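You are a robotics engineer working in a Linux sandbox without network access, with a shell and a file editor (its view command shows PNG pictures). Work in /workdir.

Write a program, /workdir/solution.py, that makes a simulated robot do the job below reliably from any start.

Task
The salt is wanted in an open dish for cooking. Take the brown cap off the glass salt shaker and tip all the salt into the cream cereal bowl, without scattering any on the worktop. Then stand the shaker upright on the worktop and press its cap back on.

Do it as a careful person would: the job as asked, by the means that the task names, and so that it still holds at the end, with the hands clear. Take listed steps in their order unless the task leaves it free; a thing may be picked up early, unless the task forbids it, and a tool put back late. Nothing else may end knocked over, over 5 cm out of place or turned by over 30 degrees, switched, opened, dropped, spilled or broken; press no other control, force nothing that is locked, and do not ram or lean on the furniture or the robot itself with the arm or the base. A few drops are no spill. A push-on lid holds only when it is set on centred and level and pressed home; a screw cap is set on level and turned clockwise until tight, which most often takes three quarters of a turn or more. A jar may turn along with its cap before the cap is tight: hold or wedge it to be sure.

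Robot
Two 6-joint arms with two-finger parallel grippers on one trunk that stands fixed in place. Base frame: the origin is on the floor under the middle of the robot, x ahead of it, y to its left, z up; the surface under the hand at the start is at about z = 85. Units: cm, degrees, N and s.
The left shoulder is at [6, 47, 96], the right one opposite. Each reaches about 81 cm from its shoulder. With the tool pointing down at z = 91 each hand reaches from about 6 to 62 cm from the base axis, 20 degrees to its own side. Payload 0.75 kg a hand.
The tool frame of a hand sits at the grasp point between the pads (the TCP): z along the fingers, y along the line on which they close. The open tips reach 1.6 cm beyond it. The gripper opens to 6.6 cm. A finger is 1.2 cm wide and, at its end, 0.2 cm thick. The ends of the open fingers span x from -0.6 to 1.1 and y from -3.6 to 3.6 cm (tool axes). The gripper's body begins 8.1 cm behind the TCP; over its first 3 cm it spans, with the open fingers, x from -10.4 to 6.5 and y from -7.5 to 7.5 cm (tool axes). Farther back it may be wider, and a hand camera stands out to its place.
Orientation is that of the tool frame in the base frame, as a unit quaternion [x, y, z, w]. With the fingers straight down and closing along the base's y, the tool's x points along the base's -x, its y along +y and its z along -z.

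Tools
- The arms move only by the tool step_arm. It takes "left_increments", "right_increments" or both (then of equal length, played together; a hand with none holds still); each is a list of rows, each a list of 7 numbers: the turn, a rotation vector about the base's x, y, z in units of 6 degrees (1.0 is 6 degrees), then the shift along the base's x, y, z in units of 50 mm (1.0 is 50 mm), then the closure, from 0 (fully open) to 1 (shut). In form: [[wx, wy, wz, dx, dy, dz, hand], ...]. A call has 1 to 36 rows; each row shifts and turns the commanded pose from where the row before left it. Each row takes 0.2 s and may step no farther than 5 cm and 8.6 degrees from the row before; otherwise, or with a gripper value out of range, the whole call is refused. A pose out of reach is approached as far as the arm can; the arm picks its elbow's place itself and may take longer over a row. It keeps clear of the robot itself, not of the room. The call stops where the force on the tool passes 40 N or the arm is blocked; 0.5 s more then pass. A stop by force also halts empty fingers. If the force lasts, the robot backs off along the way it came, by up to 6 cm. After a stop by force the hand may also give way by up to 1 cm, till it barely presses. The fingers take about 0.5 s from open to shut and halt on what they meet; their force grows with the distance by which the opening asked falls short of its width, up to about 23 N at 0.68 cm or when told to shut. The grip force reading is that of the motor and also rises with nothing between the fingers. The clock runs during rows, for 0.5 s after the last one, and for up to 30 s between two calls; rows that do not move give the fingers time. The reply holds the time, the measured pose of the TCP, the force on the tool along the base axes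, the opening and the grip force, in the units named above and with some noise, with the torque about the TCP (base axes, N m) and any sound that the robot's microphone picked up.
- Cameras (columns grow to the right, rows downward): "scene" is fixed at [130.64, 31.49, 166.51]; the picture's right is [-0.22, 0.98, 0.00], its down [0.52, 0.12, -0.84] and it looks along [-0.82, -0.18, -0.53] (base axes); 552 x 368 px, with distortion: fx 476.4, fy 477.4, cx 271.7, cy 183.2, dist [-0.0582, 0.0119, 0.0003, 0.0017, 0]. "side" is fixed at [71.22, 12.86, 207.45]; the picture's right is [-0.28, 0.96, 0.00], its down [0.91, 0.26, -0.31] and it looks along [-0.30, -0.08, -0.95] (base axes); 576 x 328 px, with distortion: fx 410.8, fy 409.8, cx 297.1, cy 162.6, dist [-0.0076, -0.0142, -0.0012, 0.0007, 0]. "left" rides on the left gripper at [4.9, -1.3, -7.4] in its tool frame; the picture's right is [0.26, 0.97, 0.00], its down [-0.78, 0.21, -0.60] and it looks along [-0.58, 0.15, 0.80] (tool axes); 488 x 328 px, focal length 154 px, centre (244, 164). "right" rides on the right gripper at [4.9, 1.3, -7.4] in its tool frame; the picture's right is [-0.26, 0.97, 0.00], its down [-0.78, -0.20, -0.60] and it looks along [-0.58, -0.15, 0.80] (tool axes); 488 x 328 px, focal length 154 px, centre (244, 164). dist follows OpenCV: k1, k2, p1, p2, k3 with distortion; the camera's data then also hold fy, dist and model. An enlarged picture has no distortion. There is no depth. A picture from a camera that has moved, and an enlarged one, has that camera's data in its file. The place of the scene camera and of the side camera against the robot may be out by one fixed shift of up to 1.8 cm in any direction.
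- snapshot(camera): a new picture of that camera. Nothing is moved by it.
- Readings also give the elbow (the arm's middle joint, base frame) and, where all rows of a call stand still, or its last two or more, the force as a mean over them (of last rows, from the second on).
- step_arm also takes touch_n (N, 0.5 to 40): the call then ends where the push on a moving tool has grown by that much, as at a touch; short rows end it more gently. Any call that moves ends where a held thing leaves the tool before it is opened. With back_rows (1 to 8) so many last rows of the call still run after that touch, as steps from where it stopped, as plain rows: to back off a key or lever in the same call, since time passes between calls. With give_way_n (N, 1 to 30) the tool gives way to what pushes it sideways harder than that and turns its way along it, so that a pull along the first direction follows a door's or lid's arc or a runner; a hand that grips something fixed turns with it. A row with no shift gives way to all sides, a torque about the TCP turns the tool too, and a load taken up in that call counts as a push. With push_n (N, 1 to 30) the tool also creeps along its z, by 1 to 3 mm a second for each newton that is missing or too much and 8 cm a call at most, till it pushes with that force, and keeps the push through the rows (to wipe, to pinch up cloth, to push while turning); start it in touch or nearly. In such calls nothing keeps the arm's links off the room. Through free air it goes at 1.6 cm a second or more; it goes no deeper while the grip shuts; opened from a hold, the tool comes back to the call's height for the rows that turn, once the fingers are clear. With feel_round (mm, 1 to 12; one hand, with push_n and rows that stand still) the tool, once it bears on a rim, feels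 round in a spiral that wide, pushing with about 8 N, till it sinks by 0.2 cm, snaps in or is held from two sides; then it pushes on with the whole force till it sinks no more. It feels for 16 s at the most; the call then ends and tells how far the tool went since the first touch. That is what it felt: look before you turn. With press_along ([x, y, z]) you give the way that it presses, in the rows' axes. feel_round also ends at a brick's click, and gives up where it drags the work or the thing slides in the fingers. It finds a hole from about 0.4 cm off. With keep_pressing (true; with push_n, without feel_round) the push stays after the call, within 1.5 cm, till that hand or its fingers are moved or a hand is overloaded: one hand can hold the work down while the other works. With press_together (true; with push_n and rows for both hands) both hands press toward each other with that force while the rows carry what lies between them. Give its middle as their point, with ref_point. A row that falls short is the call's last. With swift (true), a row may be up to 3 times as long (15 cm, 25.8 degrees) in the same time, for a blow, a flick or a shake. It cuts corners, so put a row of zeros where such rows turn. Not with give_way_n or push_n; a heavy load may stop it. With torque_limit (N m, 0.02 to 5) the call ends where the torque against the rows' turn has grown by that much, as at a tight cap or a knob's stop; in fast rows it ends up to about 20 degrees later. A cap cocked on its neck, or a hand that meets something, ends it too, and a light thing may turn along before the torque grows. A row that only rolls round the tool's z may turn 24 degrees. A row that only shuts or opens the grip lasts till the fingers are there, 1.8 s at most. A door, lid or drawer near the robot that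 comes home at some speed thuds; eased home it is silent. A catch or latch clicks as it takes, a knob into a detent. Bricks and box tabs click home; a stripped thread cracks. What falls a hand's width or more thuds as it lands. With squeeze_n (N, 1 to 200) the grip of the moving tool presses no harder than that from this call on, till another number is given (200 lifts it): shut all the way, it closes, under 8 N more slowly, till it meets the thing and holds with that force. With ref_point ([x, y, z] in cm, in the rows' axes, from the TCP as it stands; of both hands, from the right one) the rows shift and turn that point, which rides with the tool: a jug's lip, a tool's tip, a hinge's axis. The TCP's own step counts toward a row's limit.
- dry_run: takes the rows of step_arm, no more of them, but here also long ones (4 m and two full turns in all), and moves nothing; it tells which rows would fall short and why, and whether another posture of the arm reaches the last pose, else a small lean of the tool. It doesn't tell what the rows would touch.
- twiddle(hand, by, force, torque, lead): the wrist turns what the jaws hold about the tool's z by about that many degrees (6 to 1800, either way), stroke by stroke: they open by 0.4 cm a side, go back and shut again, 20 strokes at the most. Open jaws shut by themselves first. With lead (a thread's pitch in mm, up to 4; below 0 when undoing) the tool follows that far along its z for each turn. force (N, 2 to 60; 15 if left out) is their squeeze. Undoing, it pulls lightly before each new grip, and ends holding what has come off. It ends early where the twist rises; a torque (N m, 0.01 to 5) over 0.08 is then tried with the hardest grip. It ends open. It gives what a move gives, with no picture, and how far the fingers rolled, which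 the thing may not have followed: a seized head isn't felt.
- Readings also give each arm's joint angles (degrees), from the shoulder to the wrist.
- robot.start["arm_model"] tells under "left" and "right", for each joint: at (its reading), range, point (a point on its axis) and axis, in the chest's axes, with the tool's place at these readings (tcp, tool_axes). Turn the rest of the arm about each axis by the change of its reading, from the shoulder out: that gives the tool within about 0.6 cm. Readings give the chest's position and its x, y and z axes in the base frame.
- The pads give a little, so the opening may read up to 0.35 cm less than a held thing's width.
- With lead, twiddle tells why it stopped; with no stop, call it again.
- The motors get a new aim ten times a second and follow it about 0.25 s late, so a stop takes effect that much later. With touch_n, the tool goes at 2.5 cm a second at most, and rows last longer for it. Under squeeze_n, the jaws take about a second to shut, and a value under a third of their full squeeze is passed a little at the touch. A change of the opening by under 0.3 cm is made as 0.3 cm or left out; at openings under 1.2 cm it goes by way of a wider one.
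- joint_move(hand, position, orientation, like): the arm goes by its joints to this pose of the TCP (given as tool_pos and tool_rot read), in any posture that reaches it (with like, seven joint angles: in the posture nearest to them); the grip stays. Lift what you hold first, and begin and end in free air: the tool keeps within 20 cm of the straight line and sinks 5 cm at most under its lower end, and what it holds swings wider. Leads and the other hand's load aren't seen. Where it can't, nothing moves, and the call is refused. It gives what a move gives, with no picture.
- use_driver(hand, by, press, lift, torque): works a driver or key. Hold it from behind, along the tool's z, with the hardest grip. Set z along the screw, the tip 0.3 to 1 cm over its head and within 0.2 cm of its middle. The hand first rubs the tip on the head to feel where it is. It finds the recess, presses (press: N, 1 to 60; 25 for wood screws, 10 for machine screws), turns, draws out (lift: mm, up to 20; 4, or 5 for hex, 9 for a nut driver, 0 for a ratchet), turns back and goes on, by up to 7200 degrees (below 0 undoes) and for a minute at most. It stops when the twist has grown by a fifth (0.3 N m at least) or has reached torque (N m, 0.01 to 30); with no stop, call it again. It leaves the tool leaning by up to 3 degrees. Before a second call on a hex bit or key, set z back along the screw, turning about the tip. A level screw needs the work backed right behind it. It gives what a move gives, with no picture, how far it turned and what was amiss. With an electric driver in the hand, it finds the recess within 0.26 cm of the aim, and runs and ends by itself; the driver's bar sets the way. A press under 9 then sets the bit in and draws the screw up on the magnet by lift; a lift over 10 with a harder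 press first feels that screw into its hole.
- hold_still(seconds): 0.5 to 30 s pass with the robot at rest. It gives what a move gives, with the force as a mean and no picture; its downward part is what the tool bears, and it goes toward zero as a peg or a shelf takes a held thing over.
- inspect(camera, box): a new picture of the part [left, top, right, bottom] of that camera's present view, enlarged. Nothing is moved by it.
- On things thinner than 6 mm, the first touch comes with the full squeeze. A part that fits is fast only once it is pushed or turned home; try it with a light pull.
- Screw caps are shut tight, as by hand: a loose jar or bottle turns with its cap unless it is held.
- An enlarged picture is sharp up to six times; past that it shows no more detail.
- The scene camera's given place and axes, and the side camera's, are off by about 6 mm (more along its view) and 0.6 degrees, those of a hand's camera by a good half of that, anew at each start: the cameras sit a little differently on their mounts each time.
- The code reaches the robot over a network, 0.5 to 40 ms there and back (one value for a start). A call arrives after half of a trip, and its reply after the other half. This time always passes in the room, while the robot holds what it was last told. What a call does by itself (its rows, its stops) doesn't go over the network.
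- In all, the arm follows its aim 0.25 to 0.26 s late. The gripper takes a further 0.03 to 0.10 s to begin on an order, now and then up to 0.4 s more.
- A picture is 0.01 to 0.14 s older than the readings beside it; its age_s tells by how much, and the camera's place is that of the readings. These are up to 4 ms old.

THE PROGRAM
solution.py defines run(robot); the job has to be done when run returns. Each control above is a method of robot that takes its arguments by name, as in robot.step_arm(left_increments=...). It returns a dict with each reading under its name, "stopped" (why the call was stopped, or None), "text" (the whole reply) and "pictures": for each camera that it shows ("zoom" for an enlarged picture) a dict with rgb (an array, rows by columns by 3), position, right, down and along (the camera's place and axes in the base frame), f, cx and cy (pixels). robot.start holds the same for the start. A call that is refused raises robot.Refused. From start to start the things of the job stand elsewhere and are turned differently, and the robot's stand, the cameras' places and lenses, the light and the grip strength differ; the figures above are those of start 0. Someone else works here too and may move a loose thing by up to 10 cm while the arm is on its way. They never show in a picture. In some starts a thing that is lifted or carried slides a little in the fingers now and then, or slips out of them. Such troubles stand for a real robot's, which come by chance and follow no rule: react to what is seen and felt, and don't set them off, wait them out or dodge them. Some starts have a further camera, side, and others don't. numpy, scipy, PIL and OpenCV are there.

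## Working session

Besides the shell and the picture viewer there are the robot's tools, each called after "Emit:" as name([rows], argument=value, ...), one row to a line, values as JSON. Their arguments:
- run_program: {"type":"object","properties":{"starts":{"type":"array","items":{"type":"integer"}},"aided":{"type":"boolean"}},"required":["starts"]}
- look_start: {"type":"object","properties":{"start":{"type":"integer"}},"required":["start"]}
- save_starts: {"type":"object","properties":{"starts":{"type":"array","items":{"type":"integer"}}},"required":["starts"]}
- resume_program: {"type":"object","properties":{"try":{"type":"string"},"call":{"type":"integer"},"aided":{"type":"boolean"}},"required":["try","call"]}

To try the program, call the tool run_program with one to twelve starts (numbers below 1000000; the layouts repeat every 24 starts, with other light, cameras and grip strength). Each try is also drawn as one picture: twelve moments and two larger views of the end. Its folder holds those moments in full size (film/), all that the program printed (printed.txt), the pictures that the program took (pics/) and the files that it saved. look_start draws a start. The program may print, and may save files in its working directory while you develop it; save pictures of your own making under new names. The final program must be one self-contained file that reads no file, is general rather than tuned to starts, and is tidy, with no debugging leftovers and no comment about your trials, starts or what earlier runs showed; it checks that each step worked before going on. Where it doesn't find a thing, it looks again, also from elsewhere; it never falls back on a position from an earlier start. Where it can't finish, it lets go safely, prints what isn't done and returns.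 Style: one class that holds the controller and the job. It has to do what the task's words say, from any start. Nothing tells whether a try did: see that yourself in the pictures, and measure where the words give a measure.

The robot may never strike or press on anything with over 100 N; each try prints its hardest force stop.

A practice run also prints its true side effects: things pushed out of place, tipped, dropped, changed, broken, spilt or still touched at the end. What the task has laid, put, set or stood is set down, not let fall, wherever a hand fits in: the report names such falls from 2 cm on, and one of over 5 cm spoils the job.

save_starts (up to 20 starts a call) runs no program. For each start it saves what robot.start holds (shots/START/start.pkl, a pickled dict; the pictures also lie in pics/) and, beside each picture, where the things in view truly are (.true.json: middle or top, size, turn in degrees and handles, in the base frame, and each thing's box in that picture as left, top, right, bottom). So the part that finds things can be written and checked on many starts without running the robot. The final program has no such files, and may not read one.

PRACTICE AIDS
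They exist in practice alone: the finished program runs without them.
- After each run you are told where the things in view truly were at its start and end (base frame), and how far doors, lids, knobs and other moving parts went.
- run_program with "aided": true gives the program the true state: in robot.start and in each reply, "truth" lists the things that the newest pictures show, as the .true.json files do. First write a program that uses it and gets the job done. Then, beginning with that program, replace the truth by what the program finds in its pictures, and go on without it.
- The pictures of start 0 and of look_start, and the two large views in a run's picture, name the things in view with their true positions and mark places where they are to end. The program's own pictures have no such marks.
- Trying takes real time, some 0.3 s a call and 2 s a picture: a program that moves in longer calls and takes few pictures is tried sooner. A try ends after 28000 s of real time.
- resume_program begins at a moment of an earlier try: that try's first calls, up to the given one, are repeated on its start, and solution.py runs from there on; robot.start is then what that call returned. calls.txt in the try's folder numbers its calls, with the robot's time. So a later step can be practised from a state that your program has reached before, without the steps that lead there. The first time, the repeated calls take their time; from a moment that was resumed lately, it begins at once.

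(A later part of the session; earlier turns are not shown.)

```bash
cd /workdir; wc -l dev/head.py dev/body.py; cat dev/mkd.sh; cat dev/head.py
```

```text
  358 dev/head.py
  638 dev/body.py
  996 total
#!/bin/bash
cd /workdir; cat dev/head.py dev/body.py > dev/main.py
(cat dev/main.py; echo "TRACED='park withdraw better_place carry_plan pour_yaw find_things sight_shaker close_in lower set_down move_shaker hold_shaker take_cap_off pour aim_at_bowl stand_shaker set_cap_on press_cap_home recover let_go keep_cap_aside retake_shaker'.split()"; [ -n "$1" ] && cat dev/$1.py; cat dev/wrap.py) > solution.py
"""Uncap the salt shaker, empty it into the cereal bowl, stand it up and press the cap back on.

The right hand holds the shaker by its neck and pours; the left hand works the cap. Things are
found by their outlines, and every grip and fit is guided by the camera of the hand that makes it.
Lengths are in cm, angles in degrees.
"""
from collections import namedtuple

import cv2
import numpy as np
from scipy.interpolate import PchipInterpolator
from scipy.ndimage import gaussian_filter, gaussian_filter1d
from scipy.spatial.transform import Rotation

UP = np.array([0.0, 0.0, 1.0])
TOP = 85.0
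CAP_R, CAP_H, CAP_MID = 1.85, 3.6, 11.0
MOUTH_R, MOUTH_INNER_R, MOUTH_H = 1.58, 1.39, 10.4
MOUTH_Z = MOUTH_H - CAP_MID
BOWL_R, BOWL_H = 7.4, 6.8
NO_CAP = np.zeros((0, 3, 3))
GLASS_R = PchipInterpolator([0.3, 1, 1.5, 2, 3, 4, 5, 6, 7, 8, 8.5, 9.2, MOUTH_H],
                            [2.68, 2.79, 2.82, 2.81, 2.68, 2.49, 2.19, 1.88, 1.65, 1.5, 1.5, 1.53, MOUTH_R])

# Grips on the standing shaker: height over the worktop, pitch of the tool, opening beforehand.
NECK_GRIP = (7.5, 12.0, 6.6)
CAP_GRIP = (12.2, 25.0, 5.0)
FULL_OPENING = 6.6
WORK_AREA = (24, -48), (80, 38)
FAIR, CLEAR = 0.46, 0.54  # the quality of an outline's match
PARKED = {'left': np.array([28, 44, TOP + 32]), 'right': np.array([25, -26, TOP + 33])}
# Pouring: roll and pitch of the tool; the mouth's place ahead of, left of and above the bowl's foot.
POUR_ENTRY = [(0, 15, -4, -2, 20), (35, 15, -4, -2, 19), (65, 15, -4, -2, 17)]
POUR = [(85, 15, 0, -2.5, 14.3), (130, 15, 0, -2.2, 13.7), (150, 13, 0, -1.2, 14.3), (180, 6, 0, 0, 16.5)]
POUR_EXIT = [(130, 15, 0, -1, 16), (70, 15, 0, 0, 18), (0, 15, 0, 0, 20.5)]
# Hooking the cap over the mouth: its tilt, and its opening's place beside and above the mouth.
HOOK = [(24, 0.6, 0.35), (24, 0.6, 0.35), (24, -0.2, 0.25), (14, -0.5, -0.05), (7, -0.8, -0.25), (2, -1.0, -0.8)]
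# Base, shoulder and elbow: how they follow from a posture, what they do to it, and their play.
BIG_JOINTS = np.array([[1, 0, 0, 0, 0, 0], [0, 1, 0, 0, 0, 0], [0, -1, 1, 0, 0, 0]]).T
JOINT_EFFECT = np.array([[1, 0, 0, 0, 0, 0], [0, 1, 1, 0, 0, 0], [0, 0, 1, 0, 0, 0]])
PLAY = np.array([0.15, 1.0, 0.36])
# The edges of a finger as its hand's camera sees them, in the tool frame with y from the pad's face.
FINGER_EDGES = np.array([[[-1.18, 0.18, -3], [0.21, -0.18, 1.07]], [[0.21, -0.18, 1.07], [1.07, -0.18, 1.07]],
                         [[1.07, 0.02, 1.07], [1.94, 1.64, -3]]])
# Balls (x, y, z, radius) in the tool frame that enclose a hand.
HULL = np.array([[0.3, side * y, z, r] for side in (1, -1)
                 for y, z, r in ((3.4, 0.5, 1), (4, -3, 1.7), (4.5, -6, 2.5), (5.3, -9.7, 2.8))]
                + [[0, 0, -9.7, 3], [4.2, 0, -8.5, 2.6], [-5, 0, -10.5, 3], [-9.5, 0, -10.5, 3.2],
                   [0, 0, -14, 3.8], [0, 0, -19, 3.8]])

Match = namedtuple('Match', 'centre axis quality')


# Geometry

def length(v):
    return np.linalg.norm(v, axis=-1)


def unit(v):
    return v / np.linalg.norm(v, axis=-1, keepdims=True)


def turn_matrix(vector):
    return Rotation.from_rotvec(vector, degrees=True).as_matrix()


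def turn_vector(matrix):
    return Rotation.from_matrix(matrix).as_rotvec(degrees=True)


def angle(a, b):
    return np.degrees(np.arctan2(length(np.cross(a, b)), a @ b))


def align(a, b):
    """The shortest turn that takes direction a to direction b."""
    normal = np.cross(a, b)
    return turn_matrix(normal / max(length(normal), 1e-9) * angle(a, b))


def euler(a, b, c):
    angles = np.stack(np.broadcast_arrays(a, b, c), -1)
    return Rotation.from_euler('ZYZ', angles.reshape(-1, 3), degrees=True).as_matrix().reshape(angles.shape + (3,))


def attitude(yaw, pitch, roll=0.0):
    """Tool axes for fingers that point along yaw and by pitch below level."""
    return euler(yaw, np.add(pitch, 90.0), roll)


def heading(yaw):
    return attitude(yaw, 0.0)[..., 2]


def on_top(place, height):
    """The point at this height over the worktop, straight above or below place."""
    return np.asarray(place) * [1, 1, 0] + (TOP + height) * UP


def level_grid(low, high, height, step):
    x, y = np.meshgrid(np.arange(low[0], high[0], step), np.arange(low[1], high[1], step), indexing='ij')
    return np.stack([x, y, np.full_like(x, TOP + height)], -1)


def bowl_clearance(centres, radii, bowl):
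    """The least gap between a set of balls and the bowl."""
    beside = np.maximum(length((centres - bowl)[..., :2]) - BOWL_R, 0)
    above = np.maximum(centres[..., 2] - TOP - BOWL_H, 0)
    return (np.hypot(beside, above) - radii).min(-1)


def hand_clearance(place, axes, bowl):
    return bowl_clearance(place[..., None, :] + HULL[:, :3] @ np.swapaxes(axes, -1, -2), HULL[:, 3], bowl)


# Outlines. Each takes the eye in the thing's frame (z along its axis, x toward the eye) and gives
# the outline's parts. A part has rows of (point, tangent, point inside); the brown cap comes first.

def flanks(height, radius, eye):
    cosine = (radius + np.gradient(radius, height) * (eye[2] - height)) / eye[0]
    sine = np.sqrt(np.clip(1 - cosine ** 2, 0, 1))
    sides = [np.c_[radius * cosine, side * radius * sine, height] for side in (1, -1)]
    return [np.stack([x, np.gradient(x, axis=0), x * UP], 1)[np.abs(cosine) < 0.95] for x in sides]


def arc(height, radius, middle, half, count):
    a = middle + np.linspace(-half, half, count)
    points = np.c_[radius * np.cos(a), radius * np.sin(a), np.full(count, height)]
    return np.stack([points, np.cross(UP, points), 0 * points], 1)


def glass_flanks(eye, up_to):
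    height = np.arange(1, up_to, 0.25)
    return flanks(height - CAP_MID, GLASS_R(height), eye)


def cap_shape(eye):
    height = np.linspace(-1, 1, 16) * (CAP_H / 2 - 0.25)
    near = np.arccos(min(CAP_R / eye[0], 1))
    parts = flanks(height, np.full(16, CAP_R), eye)
    for end in (CAP_H / 2, -CAP_H / 2):
        faces_eye = (eye[2] - end) * end > 0
        parts.append(arc(end, CAP_R, np.pi, np.pi - near - 0.25, 16) if faces_eye
                     else arc(end, CAP_R, 0, near - 0.25, 16))
    return [np.vstack(parts)]


def capped_shape(eye):
    """The closed shaker, about the middle of its cap."""
    return cap_shape(eye) + glass_flanks(eye, 8.9)


def open_shape(eye):
    """The open shaker, about the place for the middle of its cap."""
    rims = [arc(MOUTH_Z, MOUTH_R, 0, 1.2, 24)]
    if eye[2] - MOUTH_Z > 0.12 * eye[0]:
        rims = [arc(MOUTH_Z, radius, 0, 3.07, 44) for radius in (MOUTH_R, MOUTH_INNER_R)]
    return [NO_CAP, np.vstack(rims)] + glass_flanks(eye, MOUTH_H - 0.2)


def rim_shape(eye):
    """The bowl's rim, about its middle."""
    return [NO_CAP, arc(0, BOWL_R, 0, 3.1, 80)]


# Pictures

def project(picture, points):
    offset = points - picture['position']
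    depth = np.maximum(offset @ picture['along'], 0.3)
    x, y = offset @ picture['right'] / depth, offset @ picture['down'] / depth
    if 'dist' in picture:
        k1, k2, p1, p2, _ = picture['dist']
        s = np.minimum(x * x + y * y, 1.5)
        k = 1 + k1 * s + k2 * s * s
        x, y = x * k + 2 * p1 * x * y + p2 * (s + 2 * x * x), y * k + p1 * (s + 2 * y * y) + 2 * p2 * x * y
    return np.stack([picture['cx'] + picture['f'] * x, picture['cy'] + picture.get('fy', picture['f']) * y], -1)


def pixels_per_cm(picture, point):
    return picture['f'] / max((point - picture['position']) @ picture['along'], 3.0)


def inside(picture, pixels, margin=2):
    size = np.array(picture['rgb'].shape[1::-1])
    return np.all((pixels >= margin) & (pixels < size - margin), -1)


def sample(image, pixels):
    table = pixels.astype(np.float32).reshape(-1, pixels.shape[-2], 2)
    values = cv2.remap(image, table, None, cv2.INTER_LINEAR, borderMode=cv2.BORDER_REPLICATE)
    return values.reshape(pixels.shape[:-1] + image.shape[2:])


def tones(picture, blur):
    """Redness, yellowness and brightness of each pixel, on a log scale."""
    red, green, blue = cv2.split(np.log(cv2.GaussianBlur(picture['rgb'], (0, 0), blur).astype(np.float32) + 4))
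    return np.dstack([red - green, green - blue, green])


def brownish(tone):
    red, yellow = tone[..., 0], tone[..., 1]
    return (np.clip((red + yellow - 0.1) / 0.25, 0, 1) * np.clip(red / 0.15, 0, 1)
            * np.exp(-0.5 * ((red - yellow - 0.03) / 0.15) ** 2))


def creamy(tone):
    return np.exp(-0.5 * (((tone[..., 0] - 0.07) / 0.2) ** 2 + ((tone[..., 1] - 0.22) / 0.3) ** 2))


def cap_likeness(picture, centre):
    """How much each pixel resembles the brownest colour round the supposed middle of the cap."""
    tone = tones(picture, 1.0)
    x, y = np.meshgrid(*[np.linspace(-1.3, 1.3, 11)] * 2)
    patch = sample(tone, project(picture, centre + np.outer(x, picture['right']) + np.outer(y, picture['down'])))
    own = np.median(patch[np.argsort(-brownish(patch))[:70]], 0)
    hue = own[:2] / max(length(own[:2]), 1e-6)
    off = tone - own
    spread = (off[..., :2] @ hue / 0.16) ** 2 + (off[..., :2] @ [hue[1], -hue[0]] / 0.08) ** 2 + (off[..., 2] / 0.8) ** 2
    return (np.exp(-0.5 * spread) * min(1.0, 2 * brownish(own))).astype(np.float32)


def view_frame(picture, centre, axis):
    side = unit(np.cross(axis, picture['position'] - centre + 1e-6))
    return np.column_stack([np.cross(side, axis), side, axis])


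def outline(picture, shape, centre, axis):
    """A shape's outline points, their pixels, the outward normals there, and the part of each."""
    frame = view_frame(picture, centre, axis)
    parts = shape((picture['position'] - centre) @ frame)
    points, tangents, inner = np.moveaxis(np.vstack(parts) @ frame.T, 1, 0)
    pixels = project(picture, centre + points)
    normals = unit((project(picture, centre + points + 0.01 * tangents) - pixels)[:, ::-1] * [1, -1] + 1e-12)
    normals[np.sum(normals * (pixels - project(picture, centre + inner)), 1) < 0] *= -1
    return centre + points, pixels, normals, np.repeat(np.arange(len(parts)), [len(part) for part in parts])


def scan(picture, shape, grid):
    """The places of a level grid where the upright shape best matches the picture, best first."""
    scale = pixels_per_cm(picture, grid.mean((0, 1)))
    blur = max(0.9, 0.2 * scale)
    red, green, blue = cv2.split(np.log(picture['rgb'].astype(np.float32) + 20))
    layers = np.dstack([(red + green + blue) / 3, 2 * (red - green), 2 * (green - blue)])
    du, dv = (blur * gaussian_filter(layers, (blur, blur, 0), order=order) for order in ((0, 1, 0), (1, 0, 0)))
    tensor = np.dstack([(du * du).sum(2), 2 * (du * dv).sum(2), (dv * dv).sum(2)])
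    colour = {capped_shape: brownish, rim_shape: creamy}.get(shape, lambda tone: 1 - brownish(tone))
    score = 0.3 + 0.7 * colour(sample(tones(picture, 1.6 * blur), project(picture, grid)))
    for i in range(0, grid.shape[0], 20):
        for j in range(0, grid.shape[1], 20):
            tile = grid[i:i + 20, j:j + 20]
            middle = tile.mean((0, 1))
            points, _, normals, _ = outline(picture, shape, middle, UP)
            pixels, (u, v) = project(picture, tile[:, :, None] + (points - middle)[::2]), normals[::2].T
            local = sample(tensor, pixels)
            across = np.abs((local * np.c_[u * u, u * v, v * v]).sum(-1))
            edge = np.maximum(np.sqrt(across) - 1.5 * np.sqrt(np.abs(local[..., 0] + local[..., 2] - across)), 0)
            score[i:i + 20, j:j + 20] *= (edge / (edge + 0.018) * inside(picture, pixels)).mean(-1)
    found = []
    for _ in range(3):
        best = np.unravel_index(score.argmax(), score.shape)
        found.append((score[best], grid[best]))
        score[length(grid - grid[best]) < 4] = 0
    return found


def edge_profiles(picture, likeness, shape, centre, axis, reach):
    """Edge strength across the outline at each of its points, and how each moves with the pose."""
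    points, pixels, normals, part = outline(picture, shape, centre, axis)
    shown = inside(picture, pixels, 3)
    points, pixels, normals, part = points[shown], pixels[shown], normals[shown], part[shown]
    if len(points) < 12:
        return None
    scale = pixels_per_cm(picture, centre)
    half = int(reach * scale) + 8
    strips = (pixels[:, None, None] + np.arange(-half, half + 1)[:, None] * normals[:, None, None]
              + np.linspace(-3, 3, 5)[:, None, None] * (normals[:, ::-1] * [1, -1])[:, None, None])
    light = np.log(sample(picture['rgb'], strips).astype(np.float32) + 20)
    across, shading = (length(gaussian_filter1d(light.mean(1), blur, axis=1, order=1)) for blur in (1.0, 3.5))
    along = length(gaussian_filter1d(light[:, 3:].mean(1) - light[:, :2].mean(1), 1.5, axis=1)) / 4.5
    edge = np.maximum(across - along, 0)
    sharp = np.maximum(edge - shading, 0)
    strength, on_cap = sharp / (sharp + 0.01), part == 0
    if on_cap.any():
        k, n = max(2, int(0.06 * scale)), 2 * half + 1
        brown = np.pad(sample(likeness, strips).mean(1), ((0, 0), (4 * k, 4 * k)), 'edge')
        within, beyond = np.maximum(brown[:, 3 * k:3 * k + n], 0.8 * brown[:, k:k + n]), brown[:, 5 * k:5 * k + n]
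        border = 2 * edge / (edge + 0.06) * np.sqrt(within) * (1 - 0.7 * beyond) + 0.3 * np.maximum(within - beyond, 0)
        strength[on_cap] = border[on_cap]
    moves = list(np.eye(3)) + [np.radians(np.cross(e, points - centre)) for e in np.eye(3)]
    jacobian = np.stack([np.sum(normals * (project(picture, points + 0.01 * m) - pixels), 1) / 0.01 for m in moves], 1)
    return strength * inside(picture, strips[:, 2], 1), jacobian, part


def fit(picture, shape, centre, axis, doubt):
    """The best match of the shape near the given pose; doubt is (across, deep, tilt)."""
    random = np.random.default_rng(0)
    likeness = cap_likeness(picture, centre)
    sight = unit(centre - picture['position'])
    deep = np.outer(sight, sight)
    basis = np.zeros((6, 5))
    basis[:3, :3] = doubt[0] * (np.eye(3) - deep) + doubt[1] * deep
    basis[3:, 3:] = doubt[2] * view_frame(picture, centre, axis)[:, :2]
    weights = np.linspace(2, 0.05, 60) ** 2
    weights /= weights.sum()
    state, covariance = np.zeros(5), np.eye(5)
    for stage in range(5):
        pose = centre + basis[:3] @ state, turn_matrix(basis[3:] @ state) @ axis
        spread = basis @ np.linalg.cholesky(covariance)
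        reach = 3 * np.linalg.norm((np.eye(3) - deep) @ spread[:3], 2) + 0.3 * np.linalg.norm(spread[3:], 2) + 0.1
        profiles = edge_profiles(picture, likeness, shape, *pose, min(reach, 4))
        if profiles is None:
            return Match(centre, axis, 0.0)
        strength, jacobian, part = profiles
        half, rows = strength.shape[1] // 2, np.arange(len(strength))
        if stage == 4:
            met = strength[:, half - 1:half + 2].max(1) / np.where(part == 0, 2, 1)
            parts = [met[part == i].mean() for i in (1, 2, 3) if np.sum(part == i) >= 8 and part[0] > 0]
            return Match(*pose, (met.mean() + min(parts, default=met.mean())) / 2)
        gain, origin = jacobian @ basis, state
        for _ in range(4):
            root = np.linalg.cholesky(covariance)
            soft = gaussian_filter1d(strength, max(0.6, np.median(length(gain @ root)) / 5), axis=1)
            soft *= strength.max(1).mean() / max(soft.max(1).mean(), 1e-6)
            trials = np.vstack([state, state + random.standard_normal((1500, 5)) @ root.T])
            share, index = np.modf(np.clip((trials - origin) @ gain.T + half, 0, 2 * half - 1e-3))
            index = index.astype(int)
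            score = (soft[rows, index] * (1 - share) + soft[rows, index + 1] * share).sum(1) - 0.5 * (trials ** 2).sum(1)
            best = trials[np.argsort(-score)[:len(weights)]]
            state = weights @ best
            covariance = ((best - state).T * weights) @ (best - state) + 0.15 * covariance + 1e-7 * np.eye(5)
        if stage < 2:
            covariance = 2 * covariance


def best_of(matches):
    return max(matches, key=lambda match: match.quality)


def mount_error(picture, place, axes, opening):
    """How far the open fingers are seen from their known place (tool frame), and the match's quality."""
    random = np.random.default_rng(0)
    edges = FINGER_EDGES + [0, opening / 2, 0]
    first, last = np.vstack([edges, edges[:, ::-1] * [1, -1, 1]]).transpose(1, 0, 2)[:, :, None] @ axes.T
    points = place + first + (last - first) * np.linspace(0.08, 0.92, 13)[:, None]
    normals = unit((project(picture, place + last) - project(picture, place + first))[..., ::-1] * [1, -1])
    error = np.zeros(3)
    for spread, blur in ((0.6, 3), (0.3, 2), (0.15, 1.2), (0.07, 1), (0.03, 1)):
        light = np.log(cv2.GaussianBlur(picture['rgb'].astype(np.float32).mean(2), (0, 0), blur) + 10)
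        trials = error + spread * random.standard_normal((600, 3))
        pixels = project(picture, points + (trials @ axes.T)[:, None, None])
        contrast = sample(light, pixels + blur * normals) - sample(light, pixels - blur * normals)
        score = (contrast / (np.abs(contrast) + 0.5)).mean((1, 2))
        error = trials[np.argsort(-score)[:10]].mean(0)
    return error, score.max()
```

```bash
cd /workdir; sed -n 1,520p dev/body.py
```

```text
class SaltJob:
    """Controls the two arms and does the job. A step that goes wrong raises RuntimeError."""

    def __init__(self, robot):
        self.robot = robot
        self.reading = robot.start
        self.fixed = [name for name in ('side', 'scene') if name in robot.start['pictures']]
        self.shoulder, self.links = {}, {}
        for hand, model in robot.start['arm_model'].items():
            joints = np.array([model['point'][i] for i in (1, 3, 5)] + [model['tcp']])
            self.shoulder[hand] = joints[0] + robot.start['chest position']
            self.links[hand] = length(np.diff(joints, axis=0))
        self.closure = {'left': 0.0, 'right': 0.0}
        self.lead = {'left': np.zeros(3), 'right': np.zeros(3)}
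        self.mount = {}  # the error in each hand camera's given place
        self.shaker = self.bowl = self.free_area = None
        self.offset = {'left': np.zeros(3), 'right': np.zeros(3)}  # what a camera sees less the common place
        self.plumb = {'left': UP, 'right': UP}  # the standing shaker's axis, as each hand sees it
        self.held = {}  # centre and axis, in the tool frame, of what each hand holds
        self.yaw = {}
        self.cap = 'on'  # then 'off', 'loose' on the neck, and 'home'
        self.snapped = True  # the cap pops as it comes off and snaps as it goes home
        self.emptied = False
        self.hooks_missed = 0
        self.setbacks = 0

    # Readings and motion

    def pose(self, hand):
        return np.array(self.reading[hand + '_tool_pos']), Rotation.from_quat(self.reading[hand + '_tool_rot']).as_matrix()

    def holds(self, hand):
        return self.closure[hand] == 1 and self.reading[hand + '_gripper_width'] > 2.3

    def note(self, reply):
        self.reading = reply
        for line in reply['text'].splitlines():
            if line.startswith('heard') and ('pop' in line or 'snap' in line):
                self.snapped = line.rfind('snap') > line.rfind('pop')
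        if reply['stopped']:
            raise RuntimeError(reply['stopped'])

    def follow(self, hand, poses, pace=2.5):
        """Go from each pose to the next in a straight line, by pace cm or twice as many degrees a row.

        The three big joints stick, so the command leads each by its play in the way that it moves."""
        path = poses[:1]
        for (start, before), (end, after) in zip(poses, poses[1:]):
            turn = turn_vector(after @ before.T)
            count = max(1, int(np.ceil(max(length(end - start), length(turn) / 2) / pace)))
            path += [(start + (end - start) * s, turn_matrix(turn * s) @ before) for s in np.arange(1, count + 1) / count]
        postures = np.array([self.posture(hand, *pose) for pose in path])
        steps = np.diff(postures @ BIG_JOINTS, axis=0)
        lead, aims = self.lead[hand], [self.pose_in(hand, postures[0])]
        for posture, step in zip(postures[1:], steps):
            lead = np.clip(lead + 8 * step, -PLAY, PLAY)
            aims.append(self.pose_in(hand, posture + (lead - self.lead[hand]) @ JOINT_EFFECT))
        rows = []
        for (start, before), (end, after) in zip(aims, aims[1:]):
            shift, turn = end - start, turn_vector(after @ before.T)
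            count = max(1, int(np.ceil(max(length(shift) / 4.8, length(turn) / 8.4))))
            rows += [[*(turn / count / 6).tolist(), *(shift / count / 5).tolist(), self.closure[hand]]] * count
        for first in range(0, len(rows), 36):
            self.note(self.robot.step_arm(**{hand + '_increments': rows[first:first + 36]}))
        missed = (self.posture(hand, *self.pose(hand)) - postures[-1]) @ BIG_JOINTS
        self.lead[hand] = np.clip(lead + np.sign(steps[-1].round(3)) * np.abs(missed), -PLAY, PLAY)

    def shift(self, hand, by, pace=2.0):
        place, axes = self.pose(hand)
        self.follow(hand, [(place, axes), (place + by, axes)], pace)

    def go(self, hand, place, axes, pace=2.0, within=0.15):
        """Go straight to a pose, and make up for the sag and friction of the joints."""
        misses = []
        for _ in range(3):
            self.follow(hand, [self.pose(hand), (place, axes)], pace)
            now, now_axes = self.pose(hand)
            misses.append(place - now)
            if length(misses[-1]) < within and length(turn_vector(axes @ now_axes.T)) < 6 * within:
                break
            if len(misses) > 1 and length(np.sum(misses, 0)) > 4 and length(misses[-1] - misses[-2]) < 0.4:
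                self.shift(hand, -np.sum(misses[1:], 0))
                raise RuntimeError(f'the {hand} hand is held up')

    def swing(self, hand, place, axes):
        """Go to a pose in free air by even joint motion, which keeps the wrist off its dead point."""
        start, end = self.posture(hand, *self.pose(hand)), self.posture(hand, place, axes)
        steps = np.linspace(0, 1, int(np.abs(end - start).max() / 3.5) + 2)
        self.follow(hand, [self.pose_in(hand, start + (end - start) * s) for s in steps], 4.0)
        self.go(hand, place, axes, within=0.8)

    def wrist_move(self, hand, point, own_axis, goal, axis, pace):
        """Bring a point of the tool frame to goal, and an axis of it as near as may be to axis.

        Only the wrist and the base joint move, since they follow far more finely than the rest."""
        place, axes = self.pose(hand)
        tool = self.links[hand][2]
        wrist, lever = place - tool * axes[:, 2], point + tool * UP
        way = unit(np.cross(UP, wrist - self.shoulder[hand]))
        for _ in range(3):
            line = unit(goal - wrist)
            wrist = wrist + way * (length(goal - wrist) - length(lever)) * (way @ line) / max((way @ line) ** 2, 0.1)
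        line = unit(goal - wrist)
        after = align(axes @ lever, line) @ axes
        after = align(np.cross(line, after @ own_axis), np.cross(line, axis)) @ after
        self.follow(hand, [(place, axes), (wrist + tool * after[:, 2], after)], pace)

    def set_fingers(self, hand, opening):
        self.closure[hand] = 1 - opening / FULL_OPENING
        self.follow(hand, [self.pose(hand)] * 6)

    def park(self, hand):
        if length(self.pose(hand)[0] - PARKED[hand]) > 6:
            self.swing(hand, PARKED[hand], attitude(0, 90))

    def withdraw(self, hand):
        """Open the fingers and draw the hand back and up from the shaker."""
        self.set_fingers(hand, 6.0)
        place, axes = self.pose(hand)
        back = -unit(axes[:, 2] * [1, 1, 0])
        rise = max(TOP + 21 - place[2], 0)
        self.follow(hand, [(place, axes), (place + 4 * back + 0.2 * rise * UP, axes), (place + 9 * back + rise * UP, axes)], 2.0)

    # Arm geometry

    def posture(self, hand, place, axes):
        """Azimuth, slopes of upper arm and forearm, and the wrist's roll, bend and roll for a pose."""
        upper, fore, tool = self.links[hand]
        wrist = place - tool * axes[..., 2] - self.shoulder[hand]
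        reach = length(wrist)
        azimuth = np.degrees(np.arctan2(wrist[..., 1], wrist[..., 0]))
        slope = np.degrees(np.arcsin(wrist[..., 2] / reach))
        rise, fall = (np.degrees(np.arccos(np.clip((reach ** 2 + a * a - b * b) / (2 * reach * a), -1, 1)))
                      for a, b in ((upper, fore), (fore, upper)))
        local = np.swapaxes(attitude(azimuth, fall - slope), -1, -2) @ axes
        roll, bend, twist = np.degrees([np.arctan2(local[..., 1, 2], local[..., 0, 2]),
                                        np.arccos(np.clip(local[..., 2, 2], -1, 1)),
                                        np.arctan2(local[..., 2, 1], -local[..., 2, 0])])
        return np.array([azimuth, slope + rise, slope - fall, roll, bend, twist])

    def pose_in(self, hand, posture):
        upper, fore = attitude(posture[0], -posture[1:3])
        axes = fore @ euler(*posture[3:])
        return self.shoulder[hand] + self.links[hand] @ [upper[:, 2], fore[:, 2], axes[:, 2]], axes

    def slack(self, hand, place, axes, side):
        """Room to the arm's limits, about in cm, with the wrist bent to one side (1 left, -1 right)."""
        _, _, _, roll, bend, twist = self.posture(hand, place, axes)
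        reach = length(place - self.links[hand][2] * axes[..., 2] - self.shoulder[hand])
        sideways = side * np.degrees(np.arcsin(np.sin(np.radians(roll)) * np.sin(np.radians(bend))))
        return np.min([self.links[hand][:2].sum() - 2.5 - reach, reach - 18, (sideways - 6) / 3,
                       (118 - bend) / 3, (170 - np.abs(roll)) / 5, (170 - np.abs(twist)) / 5], 0)

    # Planning

    @staticmethod
    def look_pose(place, yaw, height=19):
        return on_top(place, height) - 8 * heading(yaw), attitude(yaw, 40)

    def grip_room(self, hand, places, yaws, grip, side):
        """Room for this grip and the way to it, for each place of the shaker (rows) and yaw (columns)."""
        height, pitch, _ = grip
        places = places[:, None]
        poses = [(on_top(places, height + up) - back * heading(yaws), attitude(yaws, pitch)) for back, up in ((0.3, 0), (4, 2))]
        poses.append(self.look_pose(places, yaws))
        return np.min([np.minimum(self.slack(hand, *pose, side), hand_clearance(*pose, self.bowl) - 0.5) for pose in poses], 0)

    def two_hand_room(self, places):
        """For each place: the room for both hands at once, and the yaws of the right and left one."""
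        yaws = np.arange(-30.0, 75, 3)
        right = self.grip_room('right', places, yaws, NECK_GRIP, -1)
        left = self.grip_room('left', places, yaws - 110, CAP_GRIP, -1)
        apart = (yaws[:, None] - (yaws - 110) - 118) / 4
        room = np.minimum(np.minimum(right[:, :, None], left[:, None]), apart).reshape(len(places), -1)
        i, j = np.divmod(room.argmax(1), len(yaws))
        return room.max(1), yaws[i], yaws[j] - 110

    def better_place(self, enough):
        """A place where both hands have more room at the shaker, or None if it stands well enough."""
        here = self.two_hand_room(self.shaker[None])[0][0]
        places = level_grid(*self.free_area, CAP_MID, 2.0).reshape(-1, 3)
        places = places[length((places - self.bowl)[:, :2]) > BOWL_R + 7]
        room = self.two_hand_room(places)[0]
        best = np.argmax(np.minimum(room, 4) - 0.03 * length(places - self.shaker))
        return places[best] if here < min(enough, room[best] - 1) else None

    def choose_yaws(self, least=-1):
        room, self.yaw['right'], self.yaw['left'] = (column[0] for column in self.two_hand_room(self.shaker[None]))
        if room < least:
            raise RuntimeError('there is no room for both hands at the shaker')

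    def carry_plan(self, goal):
        """The hand to carry the shaker to goal, and its yaws at both ends."""
        plans = []
        for hand in self.shoulder:
            toward = self.shaker - self.shoulder[hand]
            yaws = np.degrees(np.arctan2(toward[1], toward[0])) + np.arange(-54.0, 55, 3)
            for side in (1, -1):
                room = np.minimum(self.grip_room(hand, np.array([self.shaker, goal]), yaws, NECK_GRIP, side), 6)
                room = np.minimum(room[0][:, None], room[1]) - 0.01 * np.abs(yaws[:, None] - yaws)
                i, j = np.unravel_index(room.argmax(), room.shape)
                plans.append((room[i, j], hand, yaws[i], yaws[j]))
        room, *plan = max(plans)
        if room < -1.5:
            raise RuntimeError('neither hand has room to take the shaker')
        return plan

    def pour_poses(self, rim, yaw, stages):
        """Tool poses that put the held shaker through these stages over the bowl with this rim."""
        centre, axis = self.held['right']
        level = align(axis, UP @ attitude(0, NECK_GRIP[1]))
        poses = []
        for roll, pitch, ahead, left, height in stages:
            axes = attitude(yaw, pitch, -roll) @ level
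            aim = rim + ahead * heading(yaw) + left * heading(yaw + 90) + (height - BOWL_H) * UP
            poses.append((aim - axes @ (centre + MOUTH_Z * axis), axes))
        return poses

    def pour_yaw(self, rim):
        def merit(yaw):
            room = min(self.slack('right', *pose, -1) for pose in self.pour_poses(rim, yaw, POUR_ENTRY + POUR))
            return min(room, 4) - abs(yaw) / 25
        return max(np.arange(-45.0, 46, 5), key=merit)

    # Seeing

    def shaker_shape(self):
        return open_shape if self.cap == 'off' else capped_shape

    def calibrate(self, hand):
        if hand not in self.mount:
            error, quality = mount_error(self.snapshot(hand), *self.pose(hand), self.reading[hand + '_gripper_width'])
            if quality > 0.38:
                self.mount[hand] = error

    def corrected(self, camera, picture):
        if camera not in self.mount:
            return picture
        return dict(picture, position=picture['position'] - self.pose(camera)[1] @ self.mount[camera])

    def snapshot(self, camera):
        return self.corrected(camera, self.robot.snapshot(camera=camera)['pictures'][camera])

    def close_up(self, camera, view, points, margin):
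        """An enlarged picture of these points, which the camera's whole picture view shows."""
        size = np.array(view['rgb'].shape[1::-1])
        pixels = project(view, np.array(points))
        extent = np.ptp(pixels, axis=0) + 2 * margin * pixels_per_cm(view, np.mean(points, 0))
        box = size * np.clip((extent / size).max(), 1 / 6, 1)
        corner = np.clip((pixels.min(0) + pixels.max(0) - box) / 2, 0, size - box)
        box = [int(round(edge)) for edge in (*corner, *(corner + box))]
        return self.corrected(camera, self.robot.inspect(camera=camera, box=box)['pictures']['zoom'])

    def measure(self, camera, view, shape, centre, axis, doubt, span):
        """The match of a shape that is about here, from a close-up of that span of its axis."""
        picture = self.close_up(camera, view, [centre + s * axis for s in span], 1.8 + doubt[0])
        return fit(picture, shape, centre, axis, doubt)

    def search(self, hand, view, shape, centre, axis, doubt, span):
        """Like measure, but look all round the given place if the shape is not clearly there."""
        match = self.measure(hand, view, shape, centre, axis, doubt, span)
        if match.quality < CLEAR:
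            wide = self.close_up(hand, view, [centre + s * axis for s in span], 5)
            ring = heading(np.arange(0, 360, 45))[:, :2] @ [wide['right'], wide['down']]
            rough = best_of(fit(wide, shape, start, axis, (0.8, 0.9, 7)) for start in [centre, *(centre + 2.2 * ring)])
            match = best_of([match, self.measure(hand, view, shape, rough.centre, rough.axis, (0.3, 0.5, 3), span)])
        return match

    def sightings(self, camera, view):
        """Merit and place of what may be the closed shaker in this view of the worktop."""
        doubt = (0.3, 0.3, 1.5) if camera in self.fixed else (0.4, 1.5, 4)
        places, found = scan(view, capped_shape, level_grid(*WORK_AREA, CAP_MID, 0.3)), []
        for score, place in places:
            if score > max(0.2, 0.65 * places[0][0]) and all(merit < 0.25 for merit, _ in found):
                centre, _, quality = self.measure(camera, view, capped_shape, place, UP, doubt, (2, -10))
                found.append((score * quality * min(quality / 0.5, 1), centre))
        return found

    def sight_bowl(self, camera, view):
        """The rim's middle in this view, or None. Where the bowl was, a partly hidden rim will do."""
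        for score, rim in scan(view, rim_shape, level_grid(*WORK_AREA, BOWL_H, 0.35)):
            unmoved = self.bowl is not None and length(rim - self.offset.get(camera, 0) - self.bowl) < 3
            if score > (0.4 if unmoved else 0.58):
                return rim
        return None

    def survey(self, cameras, with_shaker=True):
        """Look for the bowl and the shaker, note their places, and tell whether they were seen."""
        rims, votes = [], []
        for camera in cameras:
            view = self.snapshot(camera)
            rim = self.sight_bowl(camera, view)
            if rim is not None:
                if camera not in self.offset and not (rims and length(rim - rims[0]) > 6):
                    self.offset[camera] = rim - rims[0] if rims else np.zeros(3)
                rims.append(on_top(rim - self.offset.get(camera, 0), BOWL_H))
            if with_shaker:
                votes += [(merit, on_top(centre - self.offset.get(camera, 0), CAP_MID))
                          for merit, centre in self.sightings(camera, view)]
        if rims:
            self.bowl = rims[0]
        support = [sum(merit for merit, other in votes if length(other - place) < 4) for _, place in votes]
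        seen = max(support, default=0) > 0.14
        if seen:
            self.shaker = votes[np.argmax(support)][1]
        return bool(rims) and (seen or not with_shaker)

    def find_things(self):
        """Find shaker and bowl with the fixed cameras, and failing that with the hands' own."""
        for hand in self.shoulder:
            self.calibrate(hand)
            self.park(hand)
            self.calibrate(hand)
        self.shaker = self.bowl = None
        self.survey(self.fixed)
        for hand, y in (('left', 12), ('right', -18), ('left', 0), ('right', 0)):
            if self.shaker is None or self.bowl is None:
                self.swing(hand, np.array([32.0, y, TOP + 30]), attitude(-np.sign(self.shoulder[hand][1]) * 20, 80))
                self.survey([hand])
                self.park(hand)
        if self.shaker is None or self.bowl is None:
            raise RuntimeError('the shaker or the bowl is nowhere to be seen')
        if self.free_area is None:
            (x, y, _), (bowl_x, bowl_y, _) = self.shaker, self.bowl
            self.free_area = (min(x, bowl_x, 42), bowl_y + 4), (max(x, bowl_x, 56), max(y, bowl_y + 22) + 1)

    def held_pose(self, hand):
        place, axes = self.pose(hand)
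        centre, axis = self.held[hand]
        return place + axes @ centre, axes @ axis

    def note_held(self, hand, centre, axis):
        place, axes = self.pose(hand)
        self.held[hand] = (centre - place) @ axes, axis @ axes

    def check_held(self, hand, view=None):
        """See how the thing lies in the fingers, since it may have slid."""
        if not self.holds(hand):
            raise RuntimeError(f'the {hand} hand has lost its hold')
        shape, span = (cap_shape, (2, -2)) if (hand, self.cap) == ('left', 'off') else (self.shaker_shape(), (1, -8.5))
        match = self.search(hand, view or self.snapshot(hand), shape, *self.held_pose(hand), (0.3, 0.3, 4), span)
        if match.quality < FAIR:
            raise RuntimeError(f'the {hand} camera does not show what the hand holds')
        self.note_held(hand, match.centre, match.axis)

    def note_shaker(self, hand, centre, axis):
        """While the shaker is closed the fixed cameras tell its common place; later the hands do."""
        if self.cap != 'on':
            self.shaker = on_top(centre - self.offset[hand], CAP_MID)
        self.offset[hand], self.plumb[hand] = centre - self.shaker, axis

    # Taking and setting down

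    def sight_shaker(self, hand):
        """Bring the hand up to the standing shaker; its centre and axis as this hand sees them."""
        expected, shape = self.shaker + self.offset[hand], self.shaker_shape()
        height = 21.5 if self.holds(hand) else 19
        self.swing(hand, *self.look_pose(expected, self.yaw[hand] + 8 * (self.setbacks % 2), height))
        view = self.snapshot(hand)
        match = self.search(hand, view, shape, expected, self.plumb[hand], (0.9, 1.2, 4), (2, -10))
        if match.quality < CLEAR:
            grids = [level_grid(expected - 13, expected + 13, expected[2] - TOP + rise, 0.3) for rise in (-2, 0, 2)]
            places = sorted((found for grid in grids for found in scan(view, shape, grid)), key=lambda f: -f[0])
            other = best_of(self.measure(hand, view, shape, place, UP, (0.5, 1.5, 4), (2, -10)) for _, place in places[:5])
            if other.quality > CLEAR:
                match = other
        if match.quality < FAIR:
            raise RuntimeError(f'the {hand} camera does not show the shaker')
        moved = length((match.centre - expected)[:2])
        if self.cap == 'on' and not self.holds('right'):
            before = np.array([self.shaker, self.bowl])
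            self.survey(self.fixed)
            if length(np.array([self.shaker, self.bowl]) - before).max() > 3 or moved > 7:
                raise RuntimeError('the shaker or the bowl has been moved')
        elif self.cap != 'on' and moved > 3.5:
            self.note_shaker(hand, match.centre, match.axis)
            self.choose_yaws(-5)
        return match.centre, match.axis

    def track(self, hand, centre, axis, doubt, view=None, span=(2, -7)):
        """The standing shaker's centre and axis as this hand sees them now."""
        match = self.search(hand, view or self.snapshot(hand), self.shaker_shape(), centre, axis, doubt, span)
        if match.quality < FAIR:
            raise RuntimeError('the shaker is no longer where it was seen')
        return match.centre, unit(axis + match.axis)

    def close_in(self, hand, grip, centre, axis, stations=((5.5, 3), (3, 0.5))):
        """Bring the fingers round the shaker under the hand camera's guidance, and grip it."""
        (height, pitch, opening), yaw = grip, self.yaw[hand]
        self.set_fingers(hand, opening)
        for back, up in stations + ((0.4, 0),) * 3:
            lean = align(UP, axis)
            place = centre + (height + up - CAP_MID) * axis - back * lean @ heading(yaw)
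            if length(place - self.pose(hand)[0]) < 0.22:
                break
            self.go(hand, place, lean @ attitude(yaw, pitch), 1.5, 0.18 + 0.1 * up)
            centre, axis = self.track(hand, centre, axis, (0.6, 0.7, 3) if back > 5 else (0.35, 0.4, 2))
        self.set_fingers(hand, 0)
        if not self.holds(hand):
            raise RuntimeError(f'the {hand} hand has closed on nothing')
        self.note_held(hand, centre, axis)
        self.note_shaker(hand, centre, axis)

    def take_hold(self, hand, grip):
        self.close_in(hand, grip, *self.sight_shaker(hand))

    def lower(self, hand, way, limit):
        """Go on along way in short steps till the hand is held up, and ease off."""
        gone = [self.pose(hand)[0] @ way]
        while len(gone) < 4 or gone[-1] - gone[-3] > 0.3:
            if gone[-1] - gone[0] > limit:
                raise RuntimeError('what the hand holds has not met the worktop')
            self.shift(hand, 0.6 * way, 0.3)
            gone.append(self.pose(hand)[0] @ way)
        self.shift(hand, -0.8 * way)

    def set_down(self, hand, centre, axis, yaw):
        """Stand the held shaker up with this centre and axis, and take the hand away."""
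        for over in (max(self.held_pose(hand)[0][2] - centre[2], 3), 3, 1.2):
            point, own_axis = self.held[hand]
            axes = align(attitude(yaw, NECK_GRIP[1]) @ own_axis, axis) @ attitude(yaw, NECK_GRIP[1])
            self.go(hand, centre + over * axis - axes @ point, axes, 2.0, 0.3 * min(over, 3))
            self.check_held(hand)
        self.lower(hand, -axis, 4)
        self.withdraw(hand)

    # The steps of the job

    def move_shaker(self, goal):
        hand, yaw, end_yaw = self.carry_plan(goal)
        self.yaw[hand] = yaw
        self.take_hold(hand, NECK_GRIP)
        along = np.linspace(0, 1, 12)
        path, yaws = self.shaker + np.outer(along, goal - self.shaker), yaw + along * (end_yaw - yaw)
        gap = min(hand_clearance(on_top(path, NECK_GRIP[0] + 2), attitude(yaws, NECK_GRIP[1]), self.bowl).min(),
                  bowl_clearance(on_top(path, 3), 2.8, self.bowl))
        place, axes = self.pose(hand)
        self.go(hand, place + (3.5 if gap > 1 else 10) * UP, axes, 1.5, 0.6)
        self.check_held(hand)
        self.set_down(hand, goal + self.offset[hand], turn_matrix((end_yaw - yaw) * UP) @ self.plumb[hand], end_yaw)

    def hold_shaker(self):
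        """Grip the shaker's neck at a place where the other hand can get at the cap."""
        self.find_things()
        goal = self.better_place(1.8)
        if goal is not None:
            self.move_shaker(goal)
            self.find_things()
        self.choose_yaws()
        self.take_hold('right', NECK_GRIP)

    def take_cap_off(self):
        hand = 'left'
        self.take_hold(hand, CAP_GRIP)
        start, axes = self.pose(hand)
        self.go(hand, start + 5.5 * self.plumb[hand], axes, 0.5, 0.8)
        self.cap = 'off'
        self.check_held(hand)
        self.keep_cap_aside()
        self.check_held('right')

    def keep_cap_aside(self):
        hand = 'left'
        place, axes = self.pose(hand)
        rise = max((self.shaker + self.offset[hand])[2] + 6 - place[2], 0) * UP
        aside = self.shaker + self.offset[hand] - max(11, self.bowl[1] + 30 - self.shaker[1]) * heading(self.yaw[hand])
        if rise[2] > 1:
            self.go(hand, place + rise, axes, 0.8, 0.8)
        self.go(hand, aside + 6.5 * UP, attitude(self.yaw[hand], CAP_GRIP[1]), within=0.8)

    def aim_at_bowl(self):
        """Bring the shaker on its side over the bowl, and tell the rim's place and the hand's yaw."""
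        hand, stages = 'right', POUR_ENTRY
        for _ in range(3):
            if not self.survey(self.fixed, with_shaker=False):
                raise RuntimeError('the bowl is nowhere to be seen')
            rim = self.bowl + self.offset[hand]
            yaw = self.pour_yaw(rim)
            self.follow(hand, [self.pose(hand)] + self.pour_poses(rim, yaw, stages), 2.5)
            self.check_held(hand)
            self.go(hand, *self.pour_poses(rim, yaw, POUR)[0], within=0.4)
            if self.survey(self.fixed, with_shaker=False) and length(self.bowl + self.offset[hand] - rim) < 2:
                return rim, yaw
            stages = POUR_ENTRY[-1:]
        raise RuntimeError('the bowl is not under the hand')

    def pour(self):
        hand = 'right'
        place, axes = self.pose(hand)
        self.go(hand, place + 9.5 * UP, axes, 1.5, 0.8)
        self.check_held(hand)
        rim, yaw = self.aim_at_bowl()
        try:
            self.check_held(hand)
            self.follow(hand, [self.pose(hand)] + self.pour_poses(rim, yaw, POUR), 1.7)
            for _ in range(3):
                self.note(self.robot.hold_still(seconds=2.5))
                self.check_held(hand)
                self.emptied = angle(self.held_pose(hand)[1], UP) > 151
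                if self.emptied:
                    return
                self.go(hand, *self.pour_poses(rim, yaw, POUR)[-1], 1.5, 0.5)
            raise RuntimeError('the shaker has not been tipped far enough to empty it')
        finally:
            tilt = angle(self.held_pose(hand)[1], UP)
            self.follow(hand, [self.pose(hand)] + self.pour_poses(rim, yaw, [s for s in POUR_EXIT if s[0] <= tilt]), 3.5)

    def stand_shaker(self):
        hand = 'right'
        self.check_held(hand)
        self.survey(self.fixed, with_shaker=False)
        goal = self.better_place(0)
        if goal is not None:
            self.shaker = goal
            self.choose_yaws()
        self.set_down(hand, self.shaker + self.offset[hand], self.plumb[hand], self.yaw[hand])
        self.park(hand)

    def cap_aim(self, centre, axis, tilt, beside, above):
        """The held cap's opening and axis in the tool frame, and where they are to be over the mouth."""
```

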